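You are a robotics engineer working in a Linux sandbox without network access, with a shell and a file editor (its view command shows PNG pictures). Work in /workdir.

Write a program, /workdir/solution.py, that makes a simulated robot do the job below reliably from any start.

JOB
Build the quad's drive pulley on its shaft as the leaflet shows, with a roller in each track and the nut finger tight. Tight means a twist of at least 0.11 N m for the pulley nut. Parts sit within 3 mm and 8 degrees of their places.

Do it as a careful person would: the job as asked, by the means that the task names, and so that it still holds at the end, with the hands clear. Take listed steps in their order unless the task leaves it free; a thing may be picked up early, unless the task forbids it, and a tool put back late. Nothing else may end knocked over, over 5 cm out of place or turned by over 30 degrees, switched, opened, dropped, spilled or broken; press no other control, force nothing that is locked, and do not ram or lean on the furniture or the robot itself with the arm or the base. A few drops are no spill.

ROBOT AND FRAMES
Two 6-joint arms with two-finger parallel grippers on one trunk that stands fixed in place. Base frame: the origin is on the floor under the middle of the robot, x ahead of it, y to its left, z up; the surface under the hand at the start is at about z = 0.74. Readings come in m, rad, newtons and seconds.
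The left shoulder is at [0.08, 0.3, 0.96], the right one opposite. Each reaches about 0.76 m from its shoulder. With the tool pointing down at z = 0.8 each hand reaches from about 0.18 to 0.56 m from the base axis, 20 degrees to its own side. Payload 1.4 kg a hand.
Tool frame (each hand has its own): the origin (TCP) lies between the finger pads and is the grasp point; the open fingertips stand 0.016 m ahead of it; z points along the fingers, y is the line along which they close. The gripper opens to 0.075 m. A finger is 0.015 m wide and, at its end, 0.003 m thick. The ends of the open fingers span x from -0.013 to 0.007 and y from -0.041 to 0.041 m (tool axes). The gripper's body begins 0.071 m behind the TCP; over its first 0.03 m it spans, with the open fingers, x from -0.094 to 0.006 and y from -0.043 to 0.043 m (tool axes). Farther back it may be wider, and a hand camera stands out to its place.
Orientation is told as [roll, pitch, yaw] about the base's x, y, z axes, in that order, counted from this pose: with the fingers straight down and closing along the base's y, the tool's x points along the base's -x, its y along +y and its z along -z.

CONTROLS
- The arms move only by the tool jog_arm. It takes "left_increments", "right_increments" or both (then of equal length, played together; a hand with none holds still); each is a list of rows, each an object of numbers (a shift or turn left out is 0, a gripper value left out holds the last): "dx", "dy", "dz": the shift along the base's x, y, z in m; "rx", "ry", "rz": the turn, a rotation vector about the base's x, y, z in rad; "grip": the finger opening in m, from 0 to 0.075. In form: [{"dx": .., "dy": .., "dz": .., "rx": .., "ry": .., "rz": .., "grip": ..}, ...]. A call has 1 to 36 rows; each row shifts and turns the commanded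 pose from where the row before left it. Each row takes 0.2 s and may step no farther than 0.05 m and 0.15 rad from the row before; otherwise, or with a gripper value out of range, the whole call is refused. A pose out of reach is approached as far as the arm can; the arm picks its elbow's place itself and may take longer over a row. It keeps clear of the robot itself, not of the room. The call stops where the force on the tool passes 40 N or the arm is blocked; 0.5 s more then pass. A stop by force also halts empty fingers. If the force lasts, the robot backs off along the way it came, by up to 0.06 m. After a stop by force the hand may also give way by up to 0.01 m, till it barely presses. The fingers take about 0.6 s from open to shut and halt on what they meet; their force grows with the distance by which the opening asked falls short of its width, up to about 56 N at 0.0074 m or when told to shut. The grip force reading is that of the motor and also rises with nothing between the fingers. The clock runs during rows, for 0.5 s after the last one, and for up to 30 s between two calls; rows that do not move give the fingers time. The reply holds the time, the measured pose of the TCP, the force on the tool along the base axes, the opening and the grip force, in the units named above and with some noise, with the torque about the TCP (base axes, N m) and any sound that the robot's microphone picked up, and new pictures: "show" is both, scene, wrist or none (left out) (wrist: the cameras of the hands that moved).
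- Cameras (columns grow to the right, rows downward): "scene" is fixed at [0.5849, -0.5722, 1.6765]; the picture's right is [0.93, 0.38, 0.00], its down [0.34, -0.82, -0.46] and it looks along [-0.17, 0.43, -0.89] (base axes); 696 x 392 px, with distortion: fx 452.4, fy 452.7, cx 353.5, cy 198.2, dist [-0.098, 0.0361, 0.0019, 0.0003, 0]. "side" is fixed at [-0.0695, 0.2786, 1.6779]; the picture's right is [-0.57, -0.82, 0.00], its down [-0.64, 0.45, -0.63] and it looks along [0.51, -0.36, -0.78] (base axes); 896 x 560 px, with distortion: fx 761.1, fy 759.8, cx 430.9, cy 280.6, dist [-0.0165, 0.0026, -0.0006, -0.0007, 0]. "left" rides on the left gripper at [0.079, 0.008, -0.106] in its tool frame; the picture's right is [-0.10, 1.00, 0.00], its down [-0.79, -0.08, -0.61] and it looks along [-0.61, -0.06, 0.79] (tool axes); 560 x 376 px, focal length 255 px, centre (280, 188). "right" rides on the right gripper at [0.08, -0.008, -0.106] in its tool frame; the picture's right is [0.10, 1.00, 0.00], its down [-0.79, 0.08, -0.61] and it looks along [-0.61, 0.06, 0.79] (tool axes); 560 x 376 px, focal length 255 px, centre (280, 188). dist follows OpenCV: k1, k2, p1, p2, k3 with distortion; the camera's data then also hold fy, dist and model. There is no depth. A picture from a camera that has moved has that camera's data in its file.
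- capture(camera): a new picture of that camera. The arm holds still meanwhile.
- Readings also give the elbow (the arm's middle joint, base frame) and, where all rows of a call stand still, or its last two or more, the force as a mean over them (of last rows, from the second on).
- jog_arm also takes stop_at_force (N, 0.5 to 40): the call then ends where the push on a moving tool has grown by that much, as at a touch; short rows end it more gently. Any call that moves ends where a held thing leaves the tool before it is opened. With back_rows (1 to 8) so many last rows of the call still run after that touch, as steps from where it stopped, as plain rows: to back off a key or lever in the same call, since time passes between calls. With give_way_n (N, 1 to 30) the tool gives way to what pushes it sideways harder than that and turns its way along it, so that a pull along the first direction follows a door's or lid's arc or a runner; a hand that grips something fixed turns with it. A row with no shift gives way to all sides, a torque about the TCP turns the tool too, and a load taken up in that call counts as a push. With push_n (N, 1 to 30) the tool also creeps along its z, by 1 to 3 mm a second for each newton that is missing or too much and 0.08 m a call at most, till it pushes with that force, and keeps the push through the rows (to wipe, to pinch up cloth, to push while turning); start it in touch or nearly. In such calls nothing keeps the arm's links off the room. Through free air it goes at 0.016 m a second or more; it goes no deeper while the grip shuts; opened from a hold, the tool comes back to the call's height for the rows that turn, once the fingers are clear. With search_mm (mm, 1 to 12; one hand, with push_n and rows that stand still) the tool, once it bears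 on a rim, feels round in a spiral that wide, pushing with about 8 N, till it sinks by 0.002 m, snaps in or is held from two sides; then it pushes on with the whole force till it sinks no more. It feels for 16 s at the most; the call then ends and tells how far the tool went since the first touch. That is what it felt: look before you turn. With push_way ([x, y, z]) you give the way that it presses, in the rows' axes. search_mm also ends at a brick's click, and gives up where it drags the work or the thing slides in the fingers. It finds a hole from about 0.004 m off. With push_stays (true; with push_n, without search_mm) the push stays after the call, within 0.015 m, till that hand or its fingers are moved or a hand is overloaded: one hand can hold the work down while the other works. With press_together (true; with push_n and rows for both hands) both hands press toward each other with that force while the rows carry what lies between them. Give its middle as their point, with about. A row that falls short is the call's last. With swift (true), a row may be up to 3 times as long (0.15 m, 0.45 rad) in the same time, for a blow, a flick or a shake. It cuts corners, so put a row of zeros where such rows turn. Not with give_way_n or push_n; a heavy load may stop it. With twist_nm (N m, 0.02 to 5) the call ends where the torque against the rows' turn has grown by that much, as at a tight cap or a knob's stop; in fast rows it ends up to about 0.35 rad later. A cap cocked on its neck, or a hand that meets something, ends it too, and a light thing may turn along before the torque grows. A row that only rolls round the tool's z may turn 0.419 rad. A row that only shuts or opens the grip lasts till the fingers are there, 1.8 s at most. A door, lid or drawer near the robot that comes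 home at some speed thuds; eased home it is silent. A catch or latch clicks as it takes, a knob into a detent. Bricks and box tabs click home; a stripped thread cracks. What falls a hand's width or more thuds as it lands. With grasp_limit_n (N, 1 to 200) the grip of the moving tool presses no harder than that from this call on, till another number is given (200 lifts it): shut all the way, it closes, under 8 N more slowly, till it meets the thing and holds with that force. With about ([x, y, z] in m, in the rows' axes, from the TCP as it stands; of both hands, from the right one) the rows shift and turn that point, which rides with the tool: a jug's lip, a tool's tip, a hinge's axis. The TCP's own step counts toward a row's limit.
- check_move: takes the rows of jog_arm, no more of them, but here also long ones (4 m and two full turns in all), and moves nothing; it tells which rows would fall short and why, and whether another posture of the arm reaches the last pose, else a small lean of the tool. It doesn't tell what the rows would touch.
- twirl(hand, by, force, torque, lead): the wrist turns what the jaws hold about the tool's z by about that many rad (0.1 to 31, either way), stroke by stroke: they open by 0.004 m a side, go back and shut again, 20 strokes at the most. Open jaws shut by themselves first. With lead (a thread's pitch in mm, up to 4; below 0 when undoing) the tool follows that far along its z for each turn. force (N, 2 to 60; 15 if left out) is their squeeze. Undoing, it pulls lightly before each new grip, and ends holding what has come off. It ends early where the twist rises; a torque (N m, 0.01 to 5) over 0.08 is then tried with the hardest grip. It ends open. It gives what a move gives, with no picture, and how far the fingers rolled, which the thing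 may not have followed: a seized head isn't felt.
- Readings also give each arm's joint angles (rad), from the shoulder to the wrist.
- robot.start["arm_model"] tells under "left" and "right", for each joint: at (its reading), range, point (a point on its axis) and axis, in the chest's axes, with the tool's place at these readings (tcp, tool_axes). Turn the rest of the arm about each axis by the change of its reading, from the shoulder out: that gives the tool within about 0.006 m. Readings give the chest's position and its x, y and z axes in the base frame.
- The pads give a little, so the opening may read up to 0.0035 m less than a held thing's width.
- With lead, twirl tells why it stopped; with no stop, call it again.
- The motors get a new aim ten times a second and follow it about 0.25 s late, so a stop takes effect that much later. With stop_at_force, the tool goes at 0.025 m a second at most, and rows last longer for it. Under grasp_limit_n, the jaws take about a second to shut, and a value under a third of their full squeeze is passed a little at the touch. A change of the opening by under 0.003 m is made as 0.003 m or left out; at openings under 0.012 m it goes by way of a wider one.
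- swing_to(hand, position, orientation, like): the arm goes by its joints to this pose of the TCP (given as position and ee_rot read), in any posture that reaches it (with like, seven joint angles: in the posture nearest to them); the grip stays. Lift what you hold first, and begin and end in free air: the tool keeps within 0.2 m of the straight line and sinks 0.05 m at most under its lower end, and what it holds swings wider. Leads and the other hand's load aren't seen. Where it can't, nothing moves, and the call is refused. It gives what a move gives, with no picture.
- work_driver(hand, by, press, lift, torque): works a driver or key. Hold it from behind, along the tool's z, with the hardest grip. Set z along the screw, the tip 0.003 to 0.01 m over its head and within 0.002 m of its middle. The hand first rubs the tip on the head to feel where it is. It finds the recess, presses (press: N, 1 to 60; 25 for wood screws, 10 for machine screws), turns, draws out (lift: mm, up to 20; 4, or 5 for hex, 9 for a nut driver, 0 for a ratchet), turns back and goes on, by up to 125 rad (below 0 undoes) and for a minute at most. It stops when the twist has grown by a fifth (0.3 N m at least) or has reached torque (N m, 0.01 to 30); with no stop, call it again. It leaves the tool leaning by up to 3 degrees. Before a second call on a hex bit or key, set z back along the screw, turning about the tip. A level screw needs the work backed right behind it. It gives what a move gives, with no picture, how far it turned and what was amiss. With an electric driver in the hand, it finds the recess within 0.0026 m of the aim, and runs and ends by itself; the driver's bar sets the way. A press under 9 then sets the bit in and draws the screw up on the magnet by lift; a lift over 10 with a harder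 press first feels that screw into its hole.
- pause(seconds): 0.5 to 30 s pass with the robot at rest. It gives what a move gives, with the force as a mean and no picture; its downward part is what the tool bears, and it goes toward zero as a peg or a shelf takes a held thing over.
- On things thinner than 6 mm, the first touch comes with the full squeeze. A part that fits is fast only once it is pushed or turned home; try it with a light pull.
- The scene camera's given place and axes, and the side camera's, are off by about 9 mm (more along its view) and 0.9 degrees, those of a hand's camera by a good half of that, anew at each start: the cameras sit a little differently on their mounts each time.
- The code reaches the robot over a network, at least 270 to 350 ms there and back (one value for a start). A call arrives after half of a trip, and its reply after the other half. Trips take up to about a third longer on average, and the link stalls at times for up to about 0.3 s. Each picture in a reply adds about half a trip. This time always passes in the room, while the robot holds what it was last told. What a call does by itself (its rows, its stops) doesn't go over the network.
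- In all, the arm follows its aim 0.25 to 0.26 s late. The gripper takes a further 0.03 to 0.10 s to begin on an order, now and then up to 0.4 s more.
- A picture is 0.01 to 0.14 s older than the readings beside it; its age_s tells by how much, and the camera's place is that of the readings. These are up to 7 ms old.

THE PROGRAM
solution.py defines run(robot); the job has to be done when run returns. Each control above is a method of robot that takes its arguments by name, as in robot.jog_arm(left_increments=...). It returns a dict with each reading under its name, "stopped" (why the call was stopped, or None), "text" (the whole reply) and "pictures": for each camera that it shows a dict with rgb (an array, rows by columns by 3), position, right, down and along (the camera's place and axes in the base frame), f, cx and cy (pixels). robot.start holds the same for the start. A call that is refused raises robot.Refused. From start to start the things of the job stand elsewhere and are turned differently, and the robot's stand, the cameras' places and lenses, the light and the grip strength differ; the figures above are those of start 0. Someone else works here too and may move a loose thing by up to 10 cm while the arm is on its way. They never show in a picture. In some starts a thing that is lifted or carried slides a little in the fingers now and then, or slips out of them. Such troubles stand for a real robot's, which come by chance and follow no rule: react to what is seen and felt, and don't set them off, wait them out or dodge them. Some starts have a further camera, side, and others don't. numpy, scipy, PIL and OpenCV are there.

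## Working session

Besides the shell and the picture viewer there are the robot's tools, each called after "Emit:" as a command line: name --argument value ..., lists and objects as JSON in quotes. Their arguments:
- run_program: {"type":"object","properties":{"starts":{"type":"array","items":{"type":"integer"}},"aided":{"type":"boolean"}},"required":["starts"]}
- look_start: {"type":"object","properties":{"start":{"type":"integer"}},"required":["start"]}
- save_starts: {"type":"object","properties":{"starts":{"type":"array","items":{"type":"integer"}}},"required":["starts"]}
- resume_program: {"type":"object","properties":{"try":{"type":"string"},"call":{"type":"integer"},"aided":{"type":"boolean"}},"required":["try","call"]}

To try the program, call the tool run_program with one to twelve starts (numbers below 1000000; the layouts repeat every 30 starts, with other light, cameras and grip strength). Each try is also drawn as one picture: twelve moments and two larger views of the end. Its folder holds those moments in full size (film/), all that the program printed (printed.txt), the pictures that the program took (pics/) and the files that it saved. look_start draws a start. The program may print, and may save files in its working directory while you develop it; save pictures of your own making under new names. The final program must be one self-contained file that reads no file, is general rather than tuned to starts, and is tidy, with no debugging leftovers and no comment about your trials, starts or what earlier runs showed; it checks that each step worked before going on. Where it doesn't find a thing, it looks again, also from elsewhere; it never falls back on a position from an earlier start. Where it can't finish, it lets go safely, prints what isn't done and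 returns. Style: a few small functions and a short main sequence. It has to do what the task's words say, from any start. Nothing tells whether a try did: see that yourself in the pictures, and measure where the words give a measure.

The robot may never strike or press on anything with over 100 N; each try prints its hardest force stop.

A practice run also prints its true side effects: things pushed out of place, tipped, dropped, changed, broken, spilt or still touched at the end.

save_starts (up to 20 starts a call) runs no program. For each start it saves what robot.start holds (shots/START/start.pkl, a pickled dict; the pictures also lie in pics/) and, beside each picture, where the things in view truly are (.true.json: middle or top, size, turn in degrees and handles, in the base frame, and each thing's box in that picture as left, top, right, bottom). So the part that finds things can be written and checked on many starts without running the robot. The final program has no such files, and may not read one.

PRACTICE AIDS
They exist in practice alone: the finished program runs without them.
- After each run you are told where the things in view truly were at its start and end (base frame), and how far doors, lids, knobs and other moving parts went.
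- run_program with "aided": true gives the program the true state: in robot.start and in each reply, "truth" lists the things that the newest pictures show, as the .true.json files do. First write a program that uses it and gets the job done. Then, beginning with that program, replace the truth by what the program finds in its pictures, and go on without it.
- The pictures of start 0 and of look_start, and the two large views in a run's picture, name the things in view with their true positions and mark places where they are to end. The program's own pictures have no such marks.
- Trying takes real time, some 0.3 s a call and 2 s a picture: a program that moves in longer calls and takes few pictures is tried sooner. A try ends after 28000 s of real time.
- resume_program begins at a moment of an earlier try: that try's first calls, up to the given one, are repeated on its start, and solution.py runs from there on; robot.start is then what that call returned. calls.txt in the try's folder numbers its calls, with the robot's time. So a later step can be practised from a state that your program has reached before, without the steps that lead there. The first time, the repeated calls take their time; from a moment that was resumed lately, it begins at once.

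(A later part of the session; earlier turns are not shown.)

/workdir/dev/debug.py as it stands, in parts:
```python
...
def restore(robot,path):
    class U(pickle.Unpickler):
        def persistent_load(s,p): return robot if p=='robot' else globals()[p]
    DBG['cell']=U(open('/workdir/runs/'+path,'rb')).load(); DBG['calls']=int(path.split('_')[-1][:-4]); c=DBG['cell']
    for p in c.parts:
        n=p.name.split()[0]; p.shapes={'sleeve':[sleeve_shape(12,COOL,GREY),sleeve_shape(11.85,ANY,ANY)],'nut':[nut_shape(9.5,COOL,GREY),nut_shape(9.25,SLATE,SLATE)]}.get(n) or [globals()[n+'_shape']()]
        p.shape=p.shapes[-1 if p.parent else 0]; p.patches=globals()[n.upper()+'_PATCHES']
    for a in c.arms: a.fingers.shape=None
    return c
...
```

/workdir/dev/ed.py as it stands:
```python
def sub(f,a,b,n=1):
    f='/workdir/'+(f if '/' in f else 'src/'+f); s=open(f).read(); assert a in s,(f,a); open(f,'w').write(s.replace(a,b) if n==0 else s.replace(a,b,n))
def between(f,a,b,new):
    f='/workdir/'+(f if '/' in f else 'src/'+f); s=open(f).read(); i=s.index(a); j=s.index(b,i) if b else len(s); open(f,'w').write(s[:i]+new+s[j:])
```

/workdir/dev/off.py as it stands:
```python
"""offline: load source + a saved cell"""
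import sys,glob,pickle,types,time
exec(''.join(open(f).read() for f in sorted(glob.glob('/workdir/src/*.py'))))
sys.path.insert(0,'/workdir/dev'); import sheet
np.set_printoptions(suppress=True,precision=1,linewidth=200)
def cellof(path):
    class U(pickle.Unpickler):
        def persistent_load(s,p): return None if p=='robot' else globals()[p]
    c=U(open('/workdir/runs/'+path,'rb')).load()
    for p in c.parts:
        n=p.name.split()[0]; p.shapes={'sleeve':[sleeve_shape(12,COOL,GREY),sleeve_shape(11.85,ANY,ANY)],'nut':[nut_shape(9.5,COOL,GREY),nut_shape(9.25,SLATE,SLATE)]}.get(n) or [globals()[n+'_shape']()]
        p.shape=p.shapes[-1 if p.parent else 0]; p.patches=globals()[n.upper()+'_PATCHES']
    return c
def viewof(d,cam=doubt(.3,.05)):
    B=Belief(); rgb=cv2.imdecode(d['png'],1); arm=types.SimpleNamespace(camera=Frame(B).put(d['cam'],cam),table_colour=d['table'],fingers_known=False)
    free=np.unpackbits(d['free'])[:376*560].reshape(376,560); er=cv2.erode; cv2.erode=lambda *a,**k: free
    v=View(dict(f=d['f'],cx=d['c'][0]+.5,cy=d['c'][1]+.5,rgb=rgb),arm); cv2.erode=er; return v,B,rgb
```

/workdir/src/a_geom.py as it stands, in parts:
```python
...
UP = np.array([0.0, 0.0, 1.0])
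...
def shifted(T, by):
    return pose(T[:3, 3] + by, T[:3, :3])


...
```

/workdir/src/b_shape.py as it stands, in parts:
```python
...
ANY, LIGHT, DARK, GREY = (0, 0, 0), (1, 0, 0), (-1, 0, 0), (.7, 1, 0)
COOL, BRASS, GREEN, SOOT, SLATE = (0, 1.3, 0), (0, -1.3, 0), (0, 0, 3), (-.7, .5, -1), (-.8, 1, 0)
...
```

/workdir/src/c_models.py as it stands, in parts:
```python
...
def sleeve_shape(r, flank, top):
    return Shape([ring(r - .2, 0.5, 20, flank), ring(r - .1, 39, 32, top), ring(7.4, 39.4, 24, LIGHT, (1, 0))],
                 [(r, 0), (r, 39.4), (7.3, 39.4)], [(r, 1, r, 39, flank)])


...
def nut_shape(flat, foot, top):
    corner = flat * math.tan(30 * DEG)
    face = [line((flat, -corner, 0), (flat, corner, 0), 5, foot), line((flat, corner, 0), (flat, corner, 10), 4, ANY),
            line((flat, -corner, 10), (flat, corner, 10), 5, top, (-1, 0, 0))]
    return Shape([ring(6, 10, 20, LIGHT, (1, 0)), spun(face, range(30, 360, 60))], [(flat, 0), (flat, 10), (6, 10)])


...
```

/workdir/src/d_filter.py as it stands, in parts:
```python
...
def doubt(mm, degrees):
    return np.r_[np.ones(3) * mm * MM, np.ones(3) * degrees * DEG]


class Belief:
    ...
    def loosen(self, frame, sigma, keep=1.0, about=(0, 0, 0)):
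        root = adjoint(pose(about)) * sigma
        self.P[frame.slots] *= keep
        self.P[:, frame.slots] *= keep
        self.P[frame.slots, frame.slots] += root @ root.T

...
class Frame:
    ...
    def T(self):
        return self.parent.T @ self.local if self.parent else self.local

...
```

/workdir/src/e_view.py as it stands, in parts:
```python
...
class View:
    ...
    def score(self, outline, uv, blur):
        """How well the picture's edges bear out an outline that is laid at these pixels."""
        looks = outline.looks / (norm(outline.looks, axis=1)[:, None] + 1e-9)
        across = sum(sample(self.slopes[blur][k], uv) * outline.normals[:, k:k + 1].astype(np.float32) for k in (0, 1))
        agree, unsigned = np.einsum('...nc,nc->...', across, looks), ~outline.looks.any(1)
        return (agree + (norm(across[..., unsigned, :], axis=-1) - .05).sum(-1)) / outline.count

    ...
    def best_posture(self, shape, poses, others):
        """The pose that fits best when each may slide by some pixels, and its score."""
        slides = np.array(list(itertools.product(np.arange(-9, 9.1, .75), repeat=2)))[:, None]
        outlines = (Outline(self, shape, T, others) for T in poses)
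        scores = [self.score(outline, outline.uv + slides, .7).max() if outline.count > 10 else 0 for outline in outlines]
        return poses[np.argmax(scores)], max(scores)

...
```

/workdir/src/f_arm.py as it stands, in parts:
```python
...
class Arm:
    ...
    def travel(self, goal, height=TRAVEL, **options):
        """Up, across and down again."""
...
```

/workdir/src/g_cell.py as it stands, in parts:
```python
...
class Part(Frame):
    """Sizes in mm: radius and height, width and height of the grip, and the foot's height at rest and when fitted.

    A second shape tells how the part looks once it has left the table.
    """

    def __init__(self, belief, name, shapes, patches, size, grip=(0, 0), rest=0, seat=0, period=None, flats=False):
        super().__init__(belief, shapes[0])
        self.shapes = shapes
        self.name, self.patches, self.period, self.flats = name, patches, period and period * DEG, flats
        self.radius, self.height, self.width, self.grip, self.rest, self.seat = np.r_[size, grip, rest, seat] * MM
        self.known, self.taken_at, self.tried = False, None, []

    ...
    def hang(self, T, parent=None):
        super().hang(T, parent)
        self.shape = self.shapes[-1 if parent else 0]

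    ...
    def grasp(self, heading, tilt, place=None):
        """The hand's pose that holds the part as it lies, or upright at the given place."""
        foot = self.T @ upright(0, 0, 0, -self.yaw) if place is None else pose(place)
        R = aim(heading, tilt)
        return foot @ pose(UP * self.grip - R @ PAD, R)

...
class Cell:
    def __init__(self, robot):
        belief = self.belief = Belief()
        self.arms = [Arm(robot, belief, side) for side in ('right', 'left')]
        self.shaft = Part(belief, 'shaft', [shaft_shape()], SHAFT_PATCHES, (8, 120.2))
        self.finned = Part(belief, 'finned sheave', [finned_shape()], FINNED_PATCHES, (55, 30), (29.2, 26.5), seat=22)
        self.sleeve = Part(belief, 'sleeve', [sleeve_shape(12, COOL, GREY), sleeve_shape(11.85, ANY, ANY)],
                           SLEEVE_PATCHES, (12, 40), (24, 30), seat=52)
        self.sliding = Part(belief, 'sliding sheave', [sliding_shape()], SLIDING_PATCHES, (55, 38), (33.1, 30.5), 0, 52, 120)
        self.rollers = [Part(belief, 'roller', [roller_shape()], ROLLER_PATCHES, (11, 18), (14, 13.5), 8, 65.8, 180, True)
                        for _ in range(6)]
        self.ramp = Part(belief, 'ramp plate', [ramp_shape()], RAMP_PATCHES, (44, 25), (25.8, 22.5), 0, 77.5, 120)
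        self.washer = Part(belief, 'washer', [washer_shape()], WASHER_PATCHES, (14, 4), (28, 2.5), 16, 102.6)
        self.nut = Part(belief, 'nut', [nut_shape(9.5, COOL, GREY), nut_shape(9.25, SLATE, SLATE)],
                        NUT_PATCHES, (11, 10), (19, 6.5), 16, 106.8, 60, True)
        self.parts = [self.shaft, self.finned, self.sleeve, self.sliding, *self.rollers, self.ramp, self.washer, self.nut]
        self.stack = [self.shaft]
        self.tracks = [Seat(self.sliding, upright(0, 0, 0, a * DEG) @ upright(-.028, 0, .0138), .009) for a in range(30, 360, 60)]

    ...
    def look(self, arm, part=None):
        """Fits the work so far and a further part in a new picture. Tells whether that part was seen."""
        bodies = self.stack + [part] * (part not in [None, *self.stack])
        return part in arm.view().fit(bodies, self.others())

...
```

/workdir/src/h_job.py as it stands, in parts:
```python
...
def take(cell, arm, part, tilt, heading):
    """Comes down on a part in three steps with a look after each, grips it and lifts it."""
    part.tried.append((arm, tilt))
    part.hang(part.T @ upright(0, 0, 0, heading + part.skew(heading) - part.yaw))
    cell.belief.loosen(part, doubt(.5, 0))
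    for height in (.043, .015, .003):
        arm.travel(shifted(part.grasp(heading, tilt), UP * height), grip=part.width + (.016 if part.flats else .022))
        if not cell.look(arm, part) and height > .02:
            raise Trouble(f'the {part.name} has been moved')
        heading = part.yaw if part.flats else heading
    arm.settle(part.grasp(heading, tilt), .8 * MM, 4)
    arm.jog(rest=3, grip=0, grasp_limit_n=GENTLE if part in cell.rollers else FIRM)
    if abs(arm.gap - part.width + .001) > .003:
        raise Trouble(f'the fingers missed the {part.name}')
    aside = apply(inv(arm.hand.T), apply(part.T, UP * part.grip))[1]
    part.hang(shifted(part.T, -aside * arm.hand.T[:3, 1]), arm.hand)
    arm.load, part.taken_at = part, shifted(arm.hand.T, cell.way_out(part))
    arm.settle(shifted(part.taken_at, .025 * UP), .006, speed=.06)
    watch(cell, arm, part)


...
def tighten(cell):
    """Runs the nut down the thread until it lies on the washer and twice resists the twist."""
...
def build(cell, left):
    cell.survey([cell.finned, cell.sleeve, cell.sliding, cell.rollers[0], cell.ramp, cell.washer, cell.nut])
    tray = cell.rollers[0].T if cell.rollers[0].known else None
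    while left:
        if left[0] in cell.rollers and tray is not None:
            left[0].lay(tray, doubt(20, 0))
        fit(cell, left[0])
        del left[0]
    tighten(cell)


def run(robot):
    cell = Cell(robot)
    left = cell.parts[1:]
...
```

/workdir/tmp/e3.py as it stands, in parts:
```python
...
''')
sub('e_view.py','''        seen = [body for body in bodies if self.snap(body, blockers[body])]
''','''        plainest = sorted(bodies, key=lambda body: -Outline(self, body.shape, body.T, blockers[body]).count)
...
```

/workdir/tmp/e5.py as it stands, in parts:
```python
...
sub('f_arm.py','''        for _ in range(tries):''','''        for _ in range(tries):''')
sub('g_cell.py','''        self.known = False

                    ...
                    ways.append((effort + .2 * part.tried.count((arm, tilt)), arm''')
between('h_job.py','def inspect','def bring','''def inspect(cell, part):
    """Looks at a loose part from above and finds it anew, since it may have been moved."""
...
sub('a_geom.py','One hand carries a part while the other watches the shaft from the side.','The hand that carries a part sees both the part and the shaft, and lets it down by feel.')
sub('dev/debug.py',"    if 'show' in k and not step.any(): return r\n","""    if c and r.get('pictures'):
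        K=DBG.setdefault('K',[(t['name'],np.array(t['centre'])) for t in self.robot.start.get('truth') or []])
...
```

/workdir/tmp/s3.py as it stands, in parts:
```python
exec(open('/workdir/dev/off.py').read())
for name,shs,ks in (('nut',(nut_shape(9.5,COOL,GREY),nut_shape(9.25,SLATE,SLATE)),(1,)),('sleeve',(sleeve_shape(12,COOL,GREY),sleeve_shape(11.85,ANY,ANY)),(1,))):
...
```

```bash
cd /workdir && PYTHONPATH=dev python - <<'E'
from ed import *
sub('e_view.py','''        """The pose that fits best when each may slide by some pixels, and its score."""''','''        """The pose that fits best when each may slide by some pixels, and its score. Level ones are favoured."""''')
sub('e_view.py',"return poses[np.argmax(scores)], max(scores)","return poses[np.argmax([score * T[2, 2] for score, T in zip(scores, poses)])], max(scores)")
sub('g_cell.py','''    A second shape tells how the part looks once it has left the table.
''','''    A part has one shape, or three: as it looks from afar, from close by and once it has left the table.
''')
sub('g_cell.py',"        self.shapes = shapes\n","        self.afar, self.close, self.lifted = (shapes * 3)[:3]\n")
sub('g_cell.py',"self.shape = self.shapes[-1 if parent else 0]","self.shape = self.lifted if parent else self.afar")
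sub('g_cell.py',"[sleeve_shape(12, COOL, GREY), sleeve_shape(11.85, ANY, ANY)]","[sleeve_shape(12, COOL, GREY)] + 2 * [sleeve_shape(11.85, ANY, ANY)]")
sub('g_cell.py',"[nut_shape(9.5, COOL, GREY), nut_shape(9.25, SLATE, SLATE)]","2 * [nut_shape(9.5, COOL, GREY)] + [nut_shape(9.25, SLATE, SLATE)]")
sub('h_job.py','''    cell.belief.loosen(part, doubt(.5, 0))
    for height in (.043, .015, .003):
        arm.travel(shifted(part.grasp(heading, tilt), UP * height), grip=part.width + (.016 if part.flats else .022))
        if not cell.look(arm, part) and height > .02:
''','''    cell.belief.loosen(part, doubt(.5, 0))
    part.shape, seen = part.close, []
    for height in (.043, .015, .003):
        arm.travel(shifted(part.grasp(heading, tilt), UP * height), grip=part.width + (.016 if part.flats else .022))
        seen.append(cell.look(arm, part))
        if not any(seen[-2:]):
''')
sub('h_job.py','''        del left[0]
    tighten(cell)
''','''        del left[0]
    for _ in range(2):
        with contextlib.suppress(Trouble):
            return tighten(cell)
    tighten(cell)
''')
old="p.shapes={'sleeve':[sleeve_shape(12,COOL,GREY),sleeve_shape(11.85,ANY,ANY)],'nut':[nut_shape(9.5,COOL,GREY),nut_shape(9.25,SLATE,SLATE)]}.get(n) or [globals()[n+'_shape']()]"
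new="p.afar,p.close,p.lifted={'sleeve':[sleeve_shape(12,COOL,GREY)]+2*[sleeve_shape(11.85,ANY,ANY)],'nut':2*[nut_shape(9.5,COOL,GREY)]+[nut_shape(9.25,SLATE,SLATE)]}.get(n) or 3*[globals()[n+'_shape']()]"
for f in ('dev/debug.py','dev/off.py'):
    sub(f,old,new); sub(f,"p.shape=p.shapes[-1 if p.parent else 0]","p.shape=p.lifted if p.parent else p.afar")
E
dev/mk
```

```text
1329 solution.py
```

```bash
cd /workdir && grep -n "afar\|seen\[-2\|return tighten\|score \* T" src/*.py && dev/mk && ls runs | tail -2
```

```text
src/e_view.py:148:        return poses[np.argmax([score * T[2, 2] for score, T in zip(scores, poses)])], max(scores)
src/g_cell.py:19:    A part has one shape, or three: as it looks from afar, from close by and once it has left the table.
src/g_cell.py:24:        self.afar, self.close, self.lifted = (shapes * 3)[:3]
src/g_cell.py:35:        self.shape = self.lifted if parent else self.afar
src/h_job.py:31:        if not any(seen[-2:]):
src/h_job.py:314:            return tighten(cell)
1329 solution.py
041_start47
041_start50
```

Emit:
run_program --starts '[49,51,52,53,55,56,57,58,59,35,38,40]' --aided true

```text
start 49: the program ran to its end; ended at 1204 s after 762 calls; force stops 0; side effects: none; picture: runs/042_start49/film.png
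truly, at the start (base frame, m): finned sheave middle [0.462, 0.38, 0.755], turned 160.0 degrees; pulley sleeve middle [0.526, 0.253, 0.76], turned -74.0 degrees; sliding sheave middle [0.629, 0.17, 0.759], turned -6.0 degrees; roller weight middle [0.455, -0.031, 0.757], turned 0.0 degrees; roller weight middle [0.455, -0.075, 0.757], turned 0.0 degrees; roller weight middle [0.455, -0.119, 0.757], turned 0.0 degrees; roller weight middle [0.499, -0.031, 0.757], turned 0.0 degrees; roller weight middle [0.499, -0.075, 0.757], turned 0.0 degrees; roller weight middle [0.499, -0.119, 0.757], turned 0.0 degrees; ramp plate middle [0.444, -0.364, 0.752], turned 146.0 degrees; pulley washer middle [0.468, -0.197, 0.758], turned -90.0 degrees; pulley nut middle [0.467, -0.254, 0.761], turned -99.0 degrees
truly, at the end (base frame, m): finned sheave middle [0.498, 0.1, 0.777], turned 115.0 degrees; pulley sleeve middle [0.498, 0.1, 0.812], turned -142.0 degrees; sliding sheave middle [0.498, 0.099, 0.811], turned 46.0 degrees; roller weight middle [0.48, 0.081, 0.815], turned -134.0 degrees; roller weight middle [0.491, 0.124, 0.815], turned 108.0 degrees; roller weight middle [0.472, 0.106, 0.815], turned 166.0 degrees; roller weight middle [0.523, 0.093, 0.815], turned -14.0 degrees; roller weight middle [0.505, 0.075, 0.815], turned -74.0 degrees; roller weight middle [0.516, 0.117, 0.815], turned 46.0 degrees; ramp plate middle [0.498, 0.1, 0.83], turned 166.0 degrees; pulley washer middle [0.497, 0.1, 0.845], turned -59.0 degrees; pulley nut middle [0.498, 0.1, 0.852], turned -16.0 degrees
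Starting over, since the sliding sheave has been moved.
The pulley is built and its nut is tight.

start 51: the program ran to its end; ended at 1262 s after 794 calls; force stops 0; side effects: none; picture: runs/042_start51/film.png
truly, at the start (base frame, m): finned sheave middle [0.346, 0.099, 0.755], turned -63.0 degrees; pulley sleeve middle [0.342, 0.263, 0.76], turned -167.0 degrees; sliding sheave middle [0.602, 0.294, 0.759], turned -177.0 degrees; roller weight middle [0.455, -0.081, 0.757], turned 0.0 degrees; roller weight middle [0.455, -0.125, 0.757], turned 0.0 degrees; roller weight middle [0.455, -0.169, 0.757], turned 0.0 degrees; roller weight middle [0.499, -0.081, 0.757], turned 0.0 degrees; roller weight middle [0.499, -0.125, 0.757], turned 0.0 degrees; roller weight middle [0.499, -0.169, 0.757], turned 0.0 degrees; ramp plate middle [0.629, 0.065, 0.752], turned -150.0 degrees; pulley washer middle [0.468, -0.247, 0.758], turned -90.0 degrees; pulley nut middle [0.468, -0.286, 0.757], turned -92.0 degrees
truly, at the end (base frame, m): finned sheave middle [0.498, 0.05, 0.777], turned -56.0 degrees; pulley sleeve middle [0.498, 0.049, 0.812], turned -128.0 degrees; sliding sheave middle [0.498, 0.049, 0.811], turned 38.0 degrees; roller weight middle [0.523, 0.039, 0.815], turned 158.0 degrees; roller weight middle [0.474, 0.058, 0.815], turned 158.0 degrees; roller weight middle [0.518, 0.064, 0.815], turned 38.0 degrees; roller weight middle [0.502, 0.023, 0.815], turned -82.0 degrees; roller weight middle [0.494, 0.074, 0.815], turned 98.0 degrees; ramp plate middle [0.498, 0.05, 0.83], turned -82.0 degrees; pulley washer middle [0.498, 0.05, 0.845], turned -82.0 degrees; pulley nut middle [0.498, 0.05, 0.852], turned -75.0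 degrees
Starting over, since the sleeve has been moved.
The pulley is built and its nut is tight.

start 52: the program ran to its end; ended at 1428 s after 918 calls; force stops 0; side effects: none; picture: runs/042_start52/film.png
truly, at the start (base frame, m): finned sheave middle [0.39, 0.091, 0.755], turned 177.0 degrees; pulley sleeve middle [0.545, 0.126, 0.76], turned -116.0 degrees; sliding sheave middle [0.676, 0.032, 0.759], turned 73.0 degrees; roller weight middle [0.505, -0.181, 0.757], turned 0.0 degrees; roller weight middle [0.505, -0.225, 0.757], turned 0.0 degrees; roller weight middle [0.505, -0.269, 0.757], turned 0.0 degrees; roller weight middle [0.549, -0.181, 0.757], turned 0.0 degrees; roller weight middle [0.549, -0.225, 0.757], turned 0.0 degrees; roller weight middle [0.549, -0.269, 0.757], turned 0.0 degrees; ramp plate middle [0.363, -0.049, 0.752], turned 166.0 degrees; pulley washer middle [0.518, -0.347, 0.758], turned -90.0 degrees; pulley nut middle [0.518, -0.403, 0.761], turned -90.0 degrees
truly, at the end (base frame, m): finned sheave middle [0.548, -0.05, 0.777], turned 179.0 degrees; pulley sleeve middle [0.548, -0.051, 0.812], turned -170.0 degrees; sliding sheave middle [0.548, -0.051, 0.811], turned 145.0 degrees; roller weight middle [0.551, -0.025, 0.815], turned 86.0 degrees; roller weight middle [0.546, -0.077, 0.815], turned -95.0 degrees; roller weight middle [0.524, -0.062, 0.815], turned -155.0 degrees; roller weight middle [0.57, -0.066, 0.815], turned -35.0 degrees; roller weight middle [0.527, -0.036, 0.815], turned -35.0 degrees; roller weight middle [0.571, -0.04, 0.815], turned 25.0 degrees; ramp plate middle [0.548, -0.05, 0.83], turned 145.0 degrees; pulley washer middle [0.548, -0.051, 0.845],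 turned -53.0 degrees; pulley nut middle [0.548, -0.05, 0.852], turned -29.0 degrees
Starting over, since the sleeve has been moved.
The pulley is built and its nut is tight.

start 53: the program ran to its end; ended at 1468 s after 914 calls; force stops 0; side effects: none; picture: runs/042_start53/film.png
truly, at the start (base frame, m): finned sheave middle [0.588, 0.342, 0.755], turned 93.0 degrees; pulley sleeve middle [0.486, 0.124, 0.76], turned 3.0 degrees; sliding sheave middle [0.6, 0.164, 0.759], turned 177.0 degrees; roller weight middle [0.505, -0.131, 0.757], turned 0.0 degrees; roller weight middle [0.505, -0.175, 0.757], turned 0.0 degrees; roller weight middle [0.505, -0.219, 0.757], turned 0.0 degrees; roller weight middle [0.549, -0.131, 0.757], turned 0.0 degrees; roller weight middle [0.549, -0.175, 0.757], turned 0.0 degrees; roller weight middle [0.549, -0.219, 0.757], turned 0.0 degrees; ramp plate middle [0.41, -0.058, 0.752], turned 42.0 degrees; pulley washer middle [0.518, -0.297, 0.758], turned -90.0 degrees; pulley nut middle [0.518, -0.353, 0.761], turned -90.0 degrees
truly, at the end (base frame, m): finned sheave middle [0.548, 0.0, 0.777], turned 58.0 degrees; pulley sleeve middle [0.548, 0.0, 0.812], turned -38.0 degrees; sliding sheave middle [0.547, 0.0, 0.811], turned -60.0 degrees; roller weight middle [0.56, 0.022, 0.815], turned 60.0 degrees; roller weight middle [0.534, -0.022, 0.815], turned -120.0 degrees; roller weight middle [0.521, 0.0, 0.815], turned 0.0 degrees; roller weight middle [0.534, 0.023, 0.815], turned 120.0 degrees; roller weight middle [0.56, -0.022, 0.815], turned -60.0 degrees; roller weight middle [0.573, 0.0, 0.815], turned 0.0 degrees; ramp plate middle [0.548, 0.0, 0.83], turned 60.0 degrees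; pulley washer middle [0.548, 0.001, 0.845], turned -62.0 degrees; pulley nut middle [0.548, 0.0, 0.852], turned -30.0 degrees
The pulley is built and its nut is tight.

start 55: the program ran to its end; ended at 1194 s after 743 calls; force stops 0; side effects: none; picture: runs/042_start55/film.png
truly, at the start (base frame, m): finned sheave middle [0.45, 0.298, 0.755], turned -33.0 degrees; pulley sleeve middle [0.455, 0.114, 0.76], turned 172.0 degrees; sliding sheave middle [0.611, 0.153, 0.759], turned -85.0 degrees; roller weight middle [0.455, -0.131, 0.757], turned 0.0 degrees; roller weight middle [0.455, -0.175, 0.757], turned 0.0 degrees; roller weight middle [0.455, -0.219, 0.757], turned 0.0 degrees; roller weight middle [0.499, -0.131, 0.757], turned 0.0 degrees; roller weight middle [0.499, -0.175, 0.757], turned 0.0 degrees; roller weight middle [0.499, -0.219, 0.757], turned 0.0 degrees; ramp plate middle [0.334, -0.162, 0.752], turned -48.0 degrees; pulley washer middle [0.468, -0.297, 0.758], turned -90.0 degrees; pulley nut middle [0.468, -0.353, 0.761], turned -90.0 degrees
truly, at the end (base frame, m): finned sheave middle [0.498, 0.0, 0.777], turned -62.0 degrees; sliding sheave middle [0.498, 0.001, 0.811], turned 152.0 degrees; roller weight middle [0.499, -0.026, 0.815], turned 92.0 degrees; roller weight middle [0.521, -0.011, 0.815], turned 152.0 degrees; roller weight middle [0.475, -0.013, 0.815], turned -149.0 degrees; roller weight middle [0.475, 0.013, 0.815], turned 152.0 degrees; roller weight middle [0.497, 0.027, 0.815], turned 92.0 degrees; roller weight middle [0.52, 0.014, 0.815], turned 31.0 degrees; ramp plate middle [0.498, 0.0, 0.83], turned -88.0 degrees; pulley washer middle [0.498, 0.001, 0.845], turned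 -58.0 degrees; pulley nut middle [0.498, 0.0, 0.852], turned -30.0 degrees
The pulley is built and its nut is tight.

start 56: the program ran to its end; ended at 1174 s after 717 calls; force stops 0; side effects: none; picture: runs/042_start56/film.png
truly, at the start (base frame, m): finned sheave middle [0.506, 0.131, 0.755], turned 107.0 degrees; pulley sleeve middle [0.385, -0.087, 0.76], turned 123.0 degrees; sliding sheave middle [0.454, 0.292, 0.759], turned -32.0 degrees; roller weight middle [0.455, -0.181, 0.757], turned 0.0 degrees; roller weight middle [0.455, -0.225, 0.757], turned 0.0 degrees; roller weight middle [0.455, -0.269, 0.757], turned 0.0 degrees; roller weight middle [0.499, -0.181, 0.757], turned 0.0 degrees; roller weight middle [0.499, -0.225, 0.757], turned 0.0 degrees; roller weight middle [0.499, -0.269, 0.757], turned 0.0 degrees; ramp plate middle [0.676, -0.264, 0.752], turned 121.0 degrees; pulley washer middle [0.468, -0.347, 0.758], turned -90.0 degrees; pulley nut middle [0.468, -0.403, 0.761], turned -90.0 degrees
truly, at the end (base frame, m): finned sheave middle [0.498, -0.05, 0.777], turned 81.0 degrees; pulley sleeve middle [0.499, -0.05, 0.812], turned 75.0 degrees; sliding sheave middle [0.498, -0.05, 0.811], turned 30.0 degrees; roller weight middle [0.498, -0.024, 0.815], turned 90.0 degrees; roller weight middle [0.475, -0.037, 0.815], turned 150.0 degrees; roller weight middle [0.476, -0.063, 0.815], turned -149.0 degrees; roller weight middle [0.521, -0.036, 0.815], turned 30.0 degrees; roller weight middle [0.499, -0.076, 0.815], turned -90.0 degrees; roller weight middle [0.521, -0.063, 0.815], turned -29.0 degrees; ramp plate middle [0.498, -0.05, 0.83], turned 150.0 degrees; pulley washer middle [0.498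, -0.051, 0.845], turned -51.0 degrees; pulley nut middle [0.498, -0.05, 0.852], turned -30.0 degrees
The pulley is built and its nut is tight.

start 57: the program ran to its end; ended at 1225 s after 743 calls; force stops 0; side effects: none; picture: runs/042_start57/film.png
truly, at the start (base frame, m): finned sheave middle [0.609, 0.254, 0.755], turned -163.0 degrees; pulley sleeve middle [0.298, 0.154, 0.76], turned -24.0 degrees; sliding sheave middle [0.568, 0.422, 0.759], turned 140.0 degrees; roller weight middle [0.455, -0.031, 0.757], turned 0.0 degrees; roller weight middle [0.455, -0.075, 0.757], turned 0.0 degrees; roller weight middle [0.455, -0.119, 0.757], turned 0.0 degrees; roller weight middle [0.499, -0.031, 0.757], turned 0.0 degrees; roller weight middle [0.499, -0.075, 0.757], turned 0.0 degrees; roller weight middle [0.499, -0.119, 0.757], turned 0.0 degrees; ramp plate middle [0.669, 0.061, 0.752], turned 136.0 degrees; pulley washer middle [0.468, -0.197, 0.758], turned -90.0 degrees; pulley nut middle [0.468, -0.253, 0.761], turned -90.0 degrees
truly, at the end (base frame, m): finned sheave middle [0.498, 0.1, 0.777], turned 174.0 degrees; pulley sleeve middle [0.498, 0.099, 0.812], turned -19.0 degrees; sliding sheave middle [0.498, 0.099, 0.811], turned 162.0 degrees; roller weight middle [0.492, 0.124, 0.815], turned 102.0 degrees; roller weight middle [0.474, 0.107, 0.815], turned 163.0 degrees; roller weight middle [0.478, 0.082, 0.815], turned -137.0 degrees; roller weight middle [0.523, 0.091, 0.815], turned -18.0 degrees; roller weight middle [0.517, 0.117, 0.815], turned 42.0 degrees; roller weight middle [0.504, 0.074, 0.815], turned -78.0 degrees; ramp plate middle [0.498, 0.099, 0.83], turned 162.0 degrees; pulley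 washer middle [0.498, 0.1, 0.845], turned -75.0 degrees; pulley nut middle [0.498, 0.1, 0.852], turned -15.0 degrees
The pulley is built and its nut is tight.

start 58: the program ran to its end; ended at 1259 s after 755 calls; force stops 0; side effects: none; picture: runs/042_start58/film.png
truly, at the start (base frame, m): finned sheave middle [0.418, 0.306, 0.755], turned 4.0 degrees; pulley sleeve middle [0.545, 0.288, 0.76], turned 8.0 degrees; sliding sheave middle [0.634, 0.241, 0.759], turned -88.0 degrees; roller weight middle [0.455, -0.081, 0.757], turned 0.0 degrees; roller weight middle [0.455, -0.125, 0.757], turned 0.0 degrees; roller weight middle [0.455, -0.169, 0.757], turned 0.0 degrees; roller weight middle [0.499, -0.081, 0.757], turned 0.0 degrees; roller weight middle [0.499, -0.125, 0.757], turned 0.0 degrees; roller weight middle [0.499, -0.169, 0.757], turned 0.0 degrees; ramp plate middle [0.373, 0.02, 0.752], turned 151.0 degrees; pulley washer middle [0.468, -0.247, 0.758], turned -90.0 degrees; pulley nut middle [0.468, -0.303, 0.761], turned -90.0 degrees
truly, at the end (base frame, m): finned sheave middle [0.498, 0.05, 0.777], turned -27.0 degrees; pulley sleeve middle [0.498, 0.05, 0.812], turned -71.0 degrees; sliding sheave middle [0.498, 0.05, 0.811], turned -17.0 degrees; roller weight middle [0.524, 0.043, 0.815], turned -17.0 degrees; roller weight middle [0.473, 0.058, 0.815], turned -18.0 degrees; roller weight middle [0.478, 0.032, 0.815], turned -138.0 degrees; roller weight middle [0.492, 0.075, 0.815], turned -78.0 degrees; roller weight middle [0.504, 0.025, 0.815], turned -77.0 degrees; roller weight middle [0.517, 0.068, 0.815], turned 43.0 degrees; ramp plate middle [0.498, 0.05, 0.83], turned 103.0 degrees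; pulley washer middle [0.498, 0.051, 0.845], turned -53.0 degrees; pulley nut middle [0.498, 0.05, 0.852], turned -15.0 degrees
The pulley is built and its nut is tight.

start 59: the program ran to its end; ended at 1365 s after 903 calls; force stops 0; side effects: none; picture: runs/042_start59/film.png
truly, at the start (base frame, m): finned sheave middle [0.489, 0.256, 0.755], turned 64.0 degrees; pulley sleeve middle [0.544, 0.119, 0.76], turned -37.0 degrees; sliding sheave middle [0.655, -0.161, 0.759], turned -22.0 degrees; roller weight middle [0.505, -0.181, 0.757], turned 0.0 degrees; roller weight middle [0.505, -0.225, 0.757], turned 0.0 degrees; roller weight middle [0.505, -0.269, 0.757], turned 0.0 degrees; roller weight middle [0.549, -0.181, 0.757], turned 0.0 degrees; roller weight middle [0.549, -0.225, 0.757], turned 0.0 degrees; roller weight middle [0.549, -0.269, 0.757], turned 0.0 degrees; ramp plate middle [0.73, -0.342, 0.752], turned -140.0 degrees; pulley washer middle [0.518, -0.347, 0.758], turned -90.0 degrees; pulley nut middle [0.518, -0.403, 0.761], turned -90.0 degrees
truly, at the end (base frame, m): finned sheave middle [0.548, -0.05, 0.777], turned 40.0 degrees; pulley sleeve middle [0.548, -0.05, 0.812], turned -154.0 degrees; sliding sheave middle [0.548, -0.05, 0.811], turned 89.0 degrees; roller weight middle [0.525, -0.063, 0.815], turned 29.0 degrees; roller weight middle [0.549, -0.024, 0.815], turned 89.0 degrees; roller weight middle [0.525, -0.036, 0.815], turned 149.0 degrees; roller weight middle [0.571, -0.037, 0.815], turned -151.0 degrees; roller weight middle [0.57, -0.063, 0.815], turned -31.0 degrees; roller weight middle [0.547, -0.075, 0.815], turned -91.0 degrees; ramp plate middle [0.548, -0.05, 0.83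], turned -151.0 degrees; pulley washer middle [0.547, -0.05, 0.845], turned -55.0 degrees; pulley nut middle [0.548, -0.05, 0.852], turned -30.0 degrees
The pulley is built and its nut is tight.

start 35: the program ran to its end; ended at 1191 s after 749 calls; force stops 0; side effects: none; picture: runs/042_start35/film.png
truly, at the start (base frame, m): finned sheave middle [0.397, 0.192, 0.755], turned 145.0 degrees; pulley sleeve middle [0.596, 0.209, 0.76], turned -164.0 degrees; sliding sheave middle [0.512, 0.361, 0.759], turned -3.0 degrees; roller weight middle [0.455, -0.131, 0.757], turned 0.0 degrees; roller weight middle [0.455, -0.175, 0.757], turned 0.0 degrees; roller weight middle [0.455, -0.219, 0.757], turned 0.0 degrees; roller weight middle [0.499, -0.131, 0.757], turned 0.0 degrees; roller weight middle [0.499, -0.175, 0.757], turned 0.0 degrees; roller weight middle [0.499, -0.219, 0.757], turned 0.0 degrees; ramp plate middle [0.671, -0.166, 0.752], turned 134.0 degrees; pulley washer middle [0.468, -0.297, 0.758], turned -90.0 degrees; pulley nut middle [0.468, -0.353, 0.761], turned -90.0 degrees
truly, at the end (base frame, m): finned sheave middle [0.498, 0.0, 0.777], turned 133.0 degrees; pulley sleeve middle [0.498, 0.0, 0.812], turned -164.0 degrees; sliding sheave middle [0.498, -0.001, 0.811], turned -154.0 degrees; roller weight middle [0.496, -0.027, 0.815], turned -94.0 degrees; roller weight middle [0.475, -0.012, 0.815], turned -155.0 degrees; roller weight middle [0.519, -0.015, 0.815], turned -34.0 degrees; roller weight middle [0.521, 0.011, 0.815], turned -154.0 degrees; roller weight middle [0.5, 0.025, 0.815], turned 86.0 degrees; roller weight middle [0.476, 0.014, 0.815], turned 146.0 degrees; ramp plate middle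 [0.498, 0.0, 0.83], turned -154.0 degrees; pulley washer middle [0.498, 0.001, 0.845], turned -62.0 degrees; pulley nut middle [0.498, 0.0, 0.852], turned -31.0 degrees
The pulley is built and its nut is tight.

start 38: the program ran to its end; ended at 1243 s after 758 calls; force stops 0; side effects: none; picture: runs/042_start38/film.png
truly, at the start (base frame, m): finned sheave middle [0.332, -0.054, 0.755], turned -121.0 degrees; pulley sleeve middle [0.511, 0.282, 0.76], turned 141.0 degrees; sliding sheave middle [0.607, 0.053, 0.759], turned -176.0 degrees; roller weight middle [0.455, -0.131, 0.757], turned 0.0 degrees; roller weight middle [0.455, -0.175, 0.757], turned 0.0 degrees; roller weight middle [0.455, -0.219, 0.757], turned 0.0 degrees; roller weight middle [0.499, -0.131, 0.757], turned 0.0 degrees; roller weight middle [0.499, -0.175, 0.757], turned 0.0 degrees; roller weight middle [0.499, -0.219, 0.757], turned 0.0 degrees; ramp plate middle [0.631, -0.215, 0.752], turned 56.0 degrees; pulley washer middle [0.468, -0.297, 0.758], turned -90.0 degrees; pulley nut middle [0.467, -0.352, 0.761], turned -84.0 degrees
truly, at the end (base frame, m): finned sheave middle [0.498, 0.0, 0.777], turned -134.0 degrees; pulley sleeve middle [0.498, 0.0, 0.812], turned 166.0 degrees; sliding sheave middle [0.498, 0.001, 0.811], turned 91.0 degrees; roller weight middle [0.498, 0.026, 0.815], turned 92.0 degrees; roller weight middle [0.52, 0.014, 0.815], turned 32.0 degrees; roller weight middle [0.476, -0.013, 0.815], turned -150.0 degrees; roller weight middle [0.499, -0.026, 0.815], turned 92.0 degrees; roller weight middle [0.475, 0.013, 0.815], turned 152.0 degrees; roller weight middle [0.521, -0.012, 0.815], turned -29.0 degrees;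 ramp plate middle [0.498, 0.0, 0.83], turned 91.0 degrees; pulley washer middle [0.498, 0.001, 0.845], turned -45.0 degrees; pulley nut middle [0.498, 0.0, 0.852], turned -30.0 degrees
The pulley is built and its nut is tight.

start 40: the program ran to its end; ended at 1230 s after 771 calls; force stops 0; side effects: none; picture: runs/042_start40/film.png
truly, at the start (base frame, m): finned sheave middle [0.632, 0.023, 0.755], turned -5.0 degrees; pulley sleeve middle [0.304, 0.275, 0.76], turned 99.0 degrees; sliding sheave middle [0.544, 0.31, 0.759], turned 171.0 degrees; roller weight middle [0.455, -0.131, 0.757], turned 0.0 degrees; roller weight middle [0.455, -0.175, 0.757], turned 0.0 degrees; roller weight middle [0.455, -0.219, 0.757], turned 0.0 degrees; roller weight middle [0.499, -0.131, 0.757], turned 0.0 degrees; roller weight middle [0.499, -0.175, 0.757], turned 0.0 degrees; roller weight middle [0.499, -0.219, 0.757], turned 0.0 degrees; ramp plate middle [0.653, -0.269, 0.752], turned -130.0 degrees; pulley washer middle [0.468, -0.297, 0.758], turned -90.0 degrees; pulley nut middle [0.47, -0.353, 0.761], turned -91.0 degrees
truly, at the end (base frame, m): finned sheave middle [0.498, 0.0, 0.777], turned -9.0 degrees; pulley sleeve middle [0.498, 0.0, 0.812], turned -169.0 degrees; sliding sheave middle [0.498, -0.001, 0.811], turned 27.0 degrees; roller weight middle [0.476, 0.014, 0.815], turned -33.0 degrees; roller weight middle [0.497, -0.027, 0.815], turned -93.0 degrees; roller weight middle [0.476, -0.012, 0.815], turned -153.0 degrees; roller weight middle [0.521, -0.015, 0.815], turned 147.0 degrees; roller weight middle [0.5, 0.026, 0.815], turned 87.0 degrees; roller weight middle [0.521, 0.011, 0.815], turned 27.0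 degrees; ramp plate middle [0.498, 0.0, 0.83], turned -93.0 degrees; pulley washer middle [0.499, 0.0, 0.845], turned -61.0 degrees; pulley nut middle [0.498, 0.0, 0.852], turned -29.0 degrees
The pulley is built and its nut is tight.
```

```bash
cd /workdir && dev/sm '042_start*'; grep "behold" runs/042_start51/log.txt | grep "rol" | sed 's/.*| rol/rol/' | cut -c1-100; grep "behold:" runs/042_start55/log.txt | head -3 | cut -c1-200; ls runs/042_start51; ls runs/042_start51/film | head -20
```

```text
start35 fin sle sli rol rol2 rol rol rol2 rol ram was nutw1 end
start38 fin slew1 sli rol2 rol2 rol rol rol rol ram wasw1 nutw1 end
start40 fin sle sli rol rol2 rol rol rol2 rol ram was nut2w4 end 
     35 59s l bring/travel d[-14.7 7.3 123.8]..stopped in row 6 (left hand): the arm was blocked; the commanded pose is now the measured 
start49 fin sle sli rol rol rol rol rol rol ram wasw1 nutw1 end 
     [sli] MOVED sliding sheave [641.0 237.0 759.0] tilt 0 from [629.0 170.0 759.0] 
     [sli] TROUBLE the sliding sheave has been moved build/take
start51 fin sle sli rol2 rol2 rol rol2 rol2 rol ramw1 wasw1 nutw1 end 
     [sle] MOVED pulley sleeve [415.0 282.0 760.0] tilt 0 from [342.0 263.0 760.0] 
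     [sle] TROUBLE the sleeve has been moved build/take
start52 finw1 slew3 sli rol rol3 rol rol rol rol ram wasw1 nut2w5 end 
     [sle] MOVED pulley sleeve [624.0 135.0 760.0] tilt 0 from [545.0 126.0 760.0] 
     [sle] TROUBLE the sleeve has been moved build/take
start53 fin slew1 sliw7 rol2 rol rol rol rol2 rol3 ram wasw1 nutw1 end
start55 fin sle sli rol rol2 rol rol rol rol ram was nutw1 end
start56 fin sle sli rol rol rol rol rol rol ram was nutw1 end
start57 fin sle sli rol2 rol rol rol rol rol ramw2 was nutw1 end
start58 finw1 sle sli rol rol2 rol rol rol rol ram was nutw1 end
start59 fin sle sli rol2 rol2 rol rol3 rol2 rol ram was nutw2 end
rol 0.63 [-20.4 -16.6 66.1] l0.0 y41.5 err[0.9 2.6 0.1] t90 y-143.0
rol 0.61 [-0.5 -27.1 66.4] l0.1 y88.2 err[2.0 2.2 0.4] t90 y-90.0
rol 0.63 [-19.7 -17.2 66.2] l0.1 y43.0 err[1.9 3.8 0.1] t90 y-140.0
rol 0.69 [-27.0 4.6 66.2] l0.1 y-8.9 err[1.5 4.0 0.2] t90 y-13.0
rol 0.69 [-25.0 -6.5 66.2] l0.1 y17.0 err[1.6 5.3 0.2] t90 y-165.0
rol 0.63 [-20.5 -17.0 66.1] l0.1 y40.6 err[0.9 4.8 0.0] t90 y-142.0
  v20 c73 let_go/behold: sha 0.42[492.4 -2.5] | fin 0.57 [-0.0 0.1 23.1] l0.1 err[-5.7 -2.4 1.1] t0
  v30 c123 let_go/behold: sha 0.35[492.4 -2.1] | fin 0.60 | sle 0.33 [-0.4 -0.0 51.0] l0.1 err[-6.0 -2.1 -1.0] t0
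  v40 c173 let_go/behold: sha 0.42[491.6 -1.1] | fin 0.00 | sle 0.33 | sli 0.47 [-0.3 -0.1 51.6] l0.1 y44.6 err[-6.7 -1.2 -0.4] t0 y-105.0
calls.txt
cell_133.pkl
cell_18.pkl
cell_182.pkl
cell_237.pkl
cell_288.pkl
cell_340.pkl
cell_393.pkl
cell_458.pkl
cell_508.pkl
cell_556.pkl
cell_602.pkl
cell_72.pkl
cell_794.pkl
d011.pkl
d012.pkl
d013.pkl
d014.pkl
d015.pkl
d016.pkl
d017.pkl
d018.pkl
d019.pkl
d020.pkl
d021.pkl
d022.pkl
d023.pkl
d024.pkl
d025.pkl
d026.pkl
d027.pkl
d028.pkl
d029.pkl
d030.pkl
d031.pkl
d032.pkl
d033.pkl
d034.pkl
d035.pkl
d036.pkl
d037.pkl
d038.pkl
d039.pkl
d040.pkl
d041.pkl
d042.pkl
d043.pkl
d044.pkl
d045.pkl
d046.pkl
d047.pkl
d048.pkl
d049.pkl
d050.pkl
d051.pkl
d052.pkl
d053.pkl
d054.pkl
d055.pkl
d056.pkl
d057.pkl
d058.pkl
d059.pkl
d060.pkl
d061.pkl
d062.pkl
d063.pkl
d064.pkl
d065.pkl
d066.pkl
d067.pkl
d069.pkl
d070.pkl
d071.pkl
d072.pkl
d073.pkl
d074.pkl
d075.pkl
d076.pkl
d077.pkl
d078.pkl
d079.pkl
d080.pkl
d081.pkl
d082.pkl
d083.pkl
d084.pkl
d085.pkl
d086.pkl
d087.pkl
d088.pkl
d089.pkl
d090.pkl
d091.pkl
d093.pkl
d094.pkl
d095.pkl
d096.pkl
d097.pkl
d098.pkl
d099.pkl
d100.pkl
d101.pkl
d102.pkl
d103.pkl
d104.pkl
d105.pkl
d107.pkl
d108.pkl
d109.pkl
d110.pkl
d111.pkl
d112.pkl
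d113.pkl
d114.pkl
d115.pkl
d116.pkl
d117.pkl
d118.pkl
d119.pkl
d120.pkl
d121.pkl
d122.pkl
d123.pkl
d124.pkl
d125.pkl
d126.pkl
d127.pkl
d128.pkl
d129.pkl
d130.pkl
d131.pkl
d132.pkl
d133.pkl
d134.pkl
d135.pkl
d136.pkl
d137.pkl
d138.pkl
d139.pkl
d140.pkl
d141.pkl
d142.pkl
d143.pkl
d144.pkl
d145.pkl
film
film.png
log.txt
pics
printed.txt
solution.py
v001.jpg
v002.jpg
v003.jpg
v004.jpg
v005.jpg
v006.jpg
v007.jpg
v008.jpg
v009.jpg
v010.jpg
v011.jpg
v012.jpg
v013.jpg
v014.jpg
v015.jpg
v016.jpg
v017.jpg
v018.jpg
v019.jpg
v020.jpg
v021.jpg
v022.jpg
v023.jpg
v024.jpg
v025.jpg
v026.jpg
v027.jpg
v028.jpg
v029.jpg
v030.jpg
v031.jpg
v032.jpg
v033.jpg
v034.jpg
v035.jpg
v036.jpg
v037.jpg
v038.jpg
v039.jpg
v040.jpg
v041.jpg
v042.jpg
v043.jpg
v044.jpg
v045.jpg
v046.jpg
v047.jpg
v048.jpg
v049.jpg
v050.jpg
v051.jpg
v052.jpg
v053.jpg
v054.jpg
v055.jpg
v056.jpg
v057.jpg
v058.jpg
v059.jpg
v060.jpg
v061.jpg
v062.jpg
v063.jpg
v064.jpg
v065.jpg
v066.jpg
v067.jpg
v068.jpg
v069.jpg
v070.jpg
v071.jpg
v072.jpg
v073.jpg
v074.jpg
v075.jpg
v076.jpg
v077.jpg
v078.jpg
v079.jpg
v080.jpg
v081.jpg
v082.jpg
v083.jpg
v084.jpg
v085.jpg
v086.jpg
v087.jpg
v088.jpg
v089.jpg
v090.jpg
v091.jpg
v092.jpg
v093.jpg
v094.jpg
v095.jpg
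v096.jpg
v097.jpg
v098.jpg
v099.jpg
v100.jpg
v101.jpg
v102.jpg
v103.jpg
v104.jpg
v105.jpg
v106.jpg
v107.jpg
v108.jpg
v109.jpg
v110.jpg
v111.jpg
v112.jpg
v113.jpg
v114.jpg
v115.jpg
v116.jpg
v117.jpg
v118.jpg
v119.jpg
v120.jpg
v121.jpg
v122.jpg
v123.jpg
v124.jpg
v125.jpg
v126.jpg
v127.jpg
v128.jpg
v129.jpg
v130.jpg
v131.jpg
v132.jpg
v133.jpg
v134.jpg
v135.jpg
v136.jpg
v137.jpg
v138.jpg
v139.jpg
v140.jpg
v141.jpg
v142.jpg
v143.jpg
v144.jpg
v145.jpg
v146.jpg
v147.jpg
v148.jpg
v149.jpg
v150.jpg
v151.jpg
v152.jpg
v153.jpg
v154.jpg
v155.jpg
v156.jpg
v157.jpg
v158.jpg
v159.jpg
v160.jpg
v161.jpg
v162.jpg
v163.jpg
v164.jpg
v165.jpg
00_0s.png
01_54s.png
02_87s.png
03_134s.png
04_209s.png
05_290s.png
06_444s.png
07_579s.png
08_714s.png
09_881s.png
10_1030s.png
11_1262s.png
```

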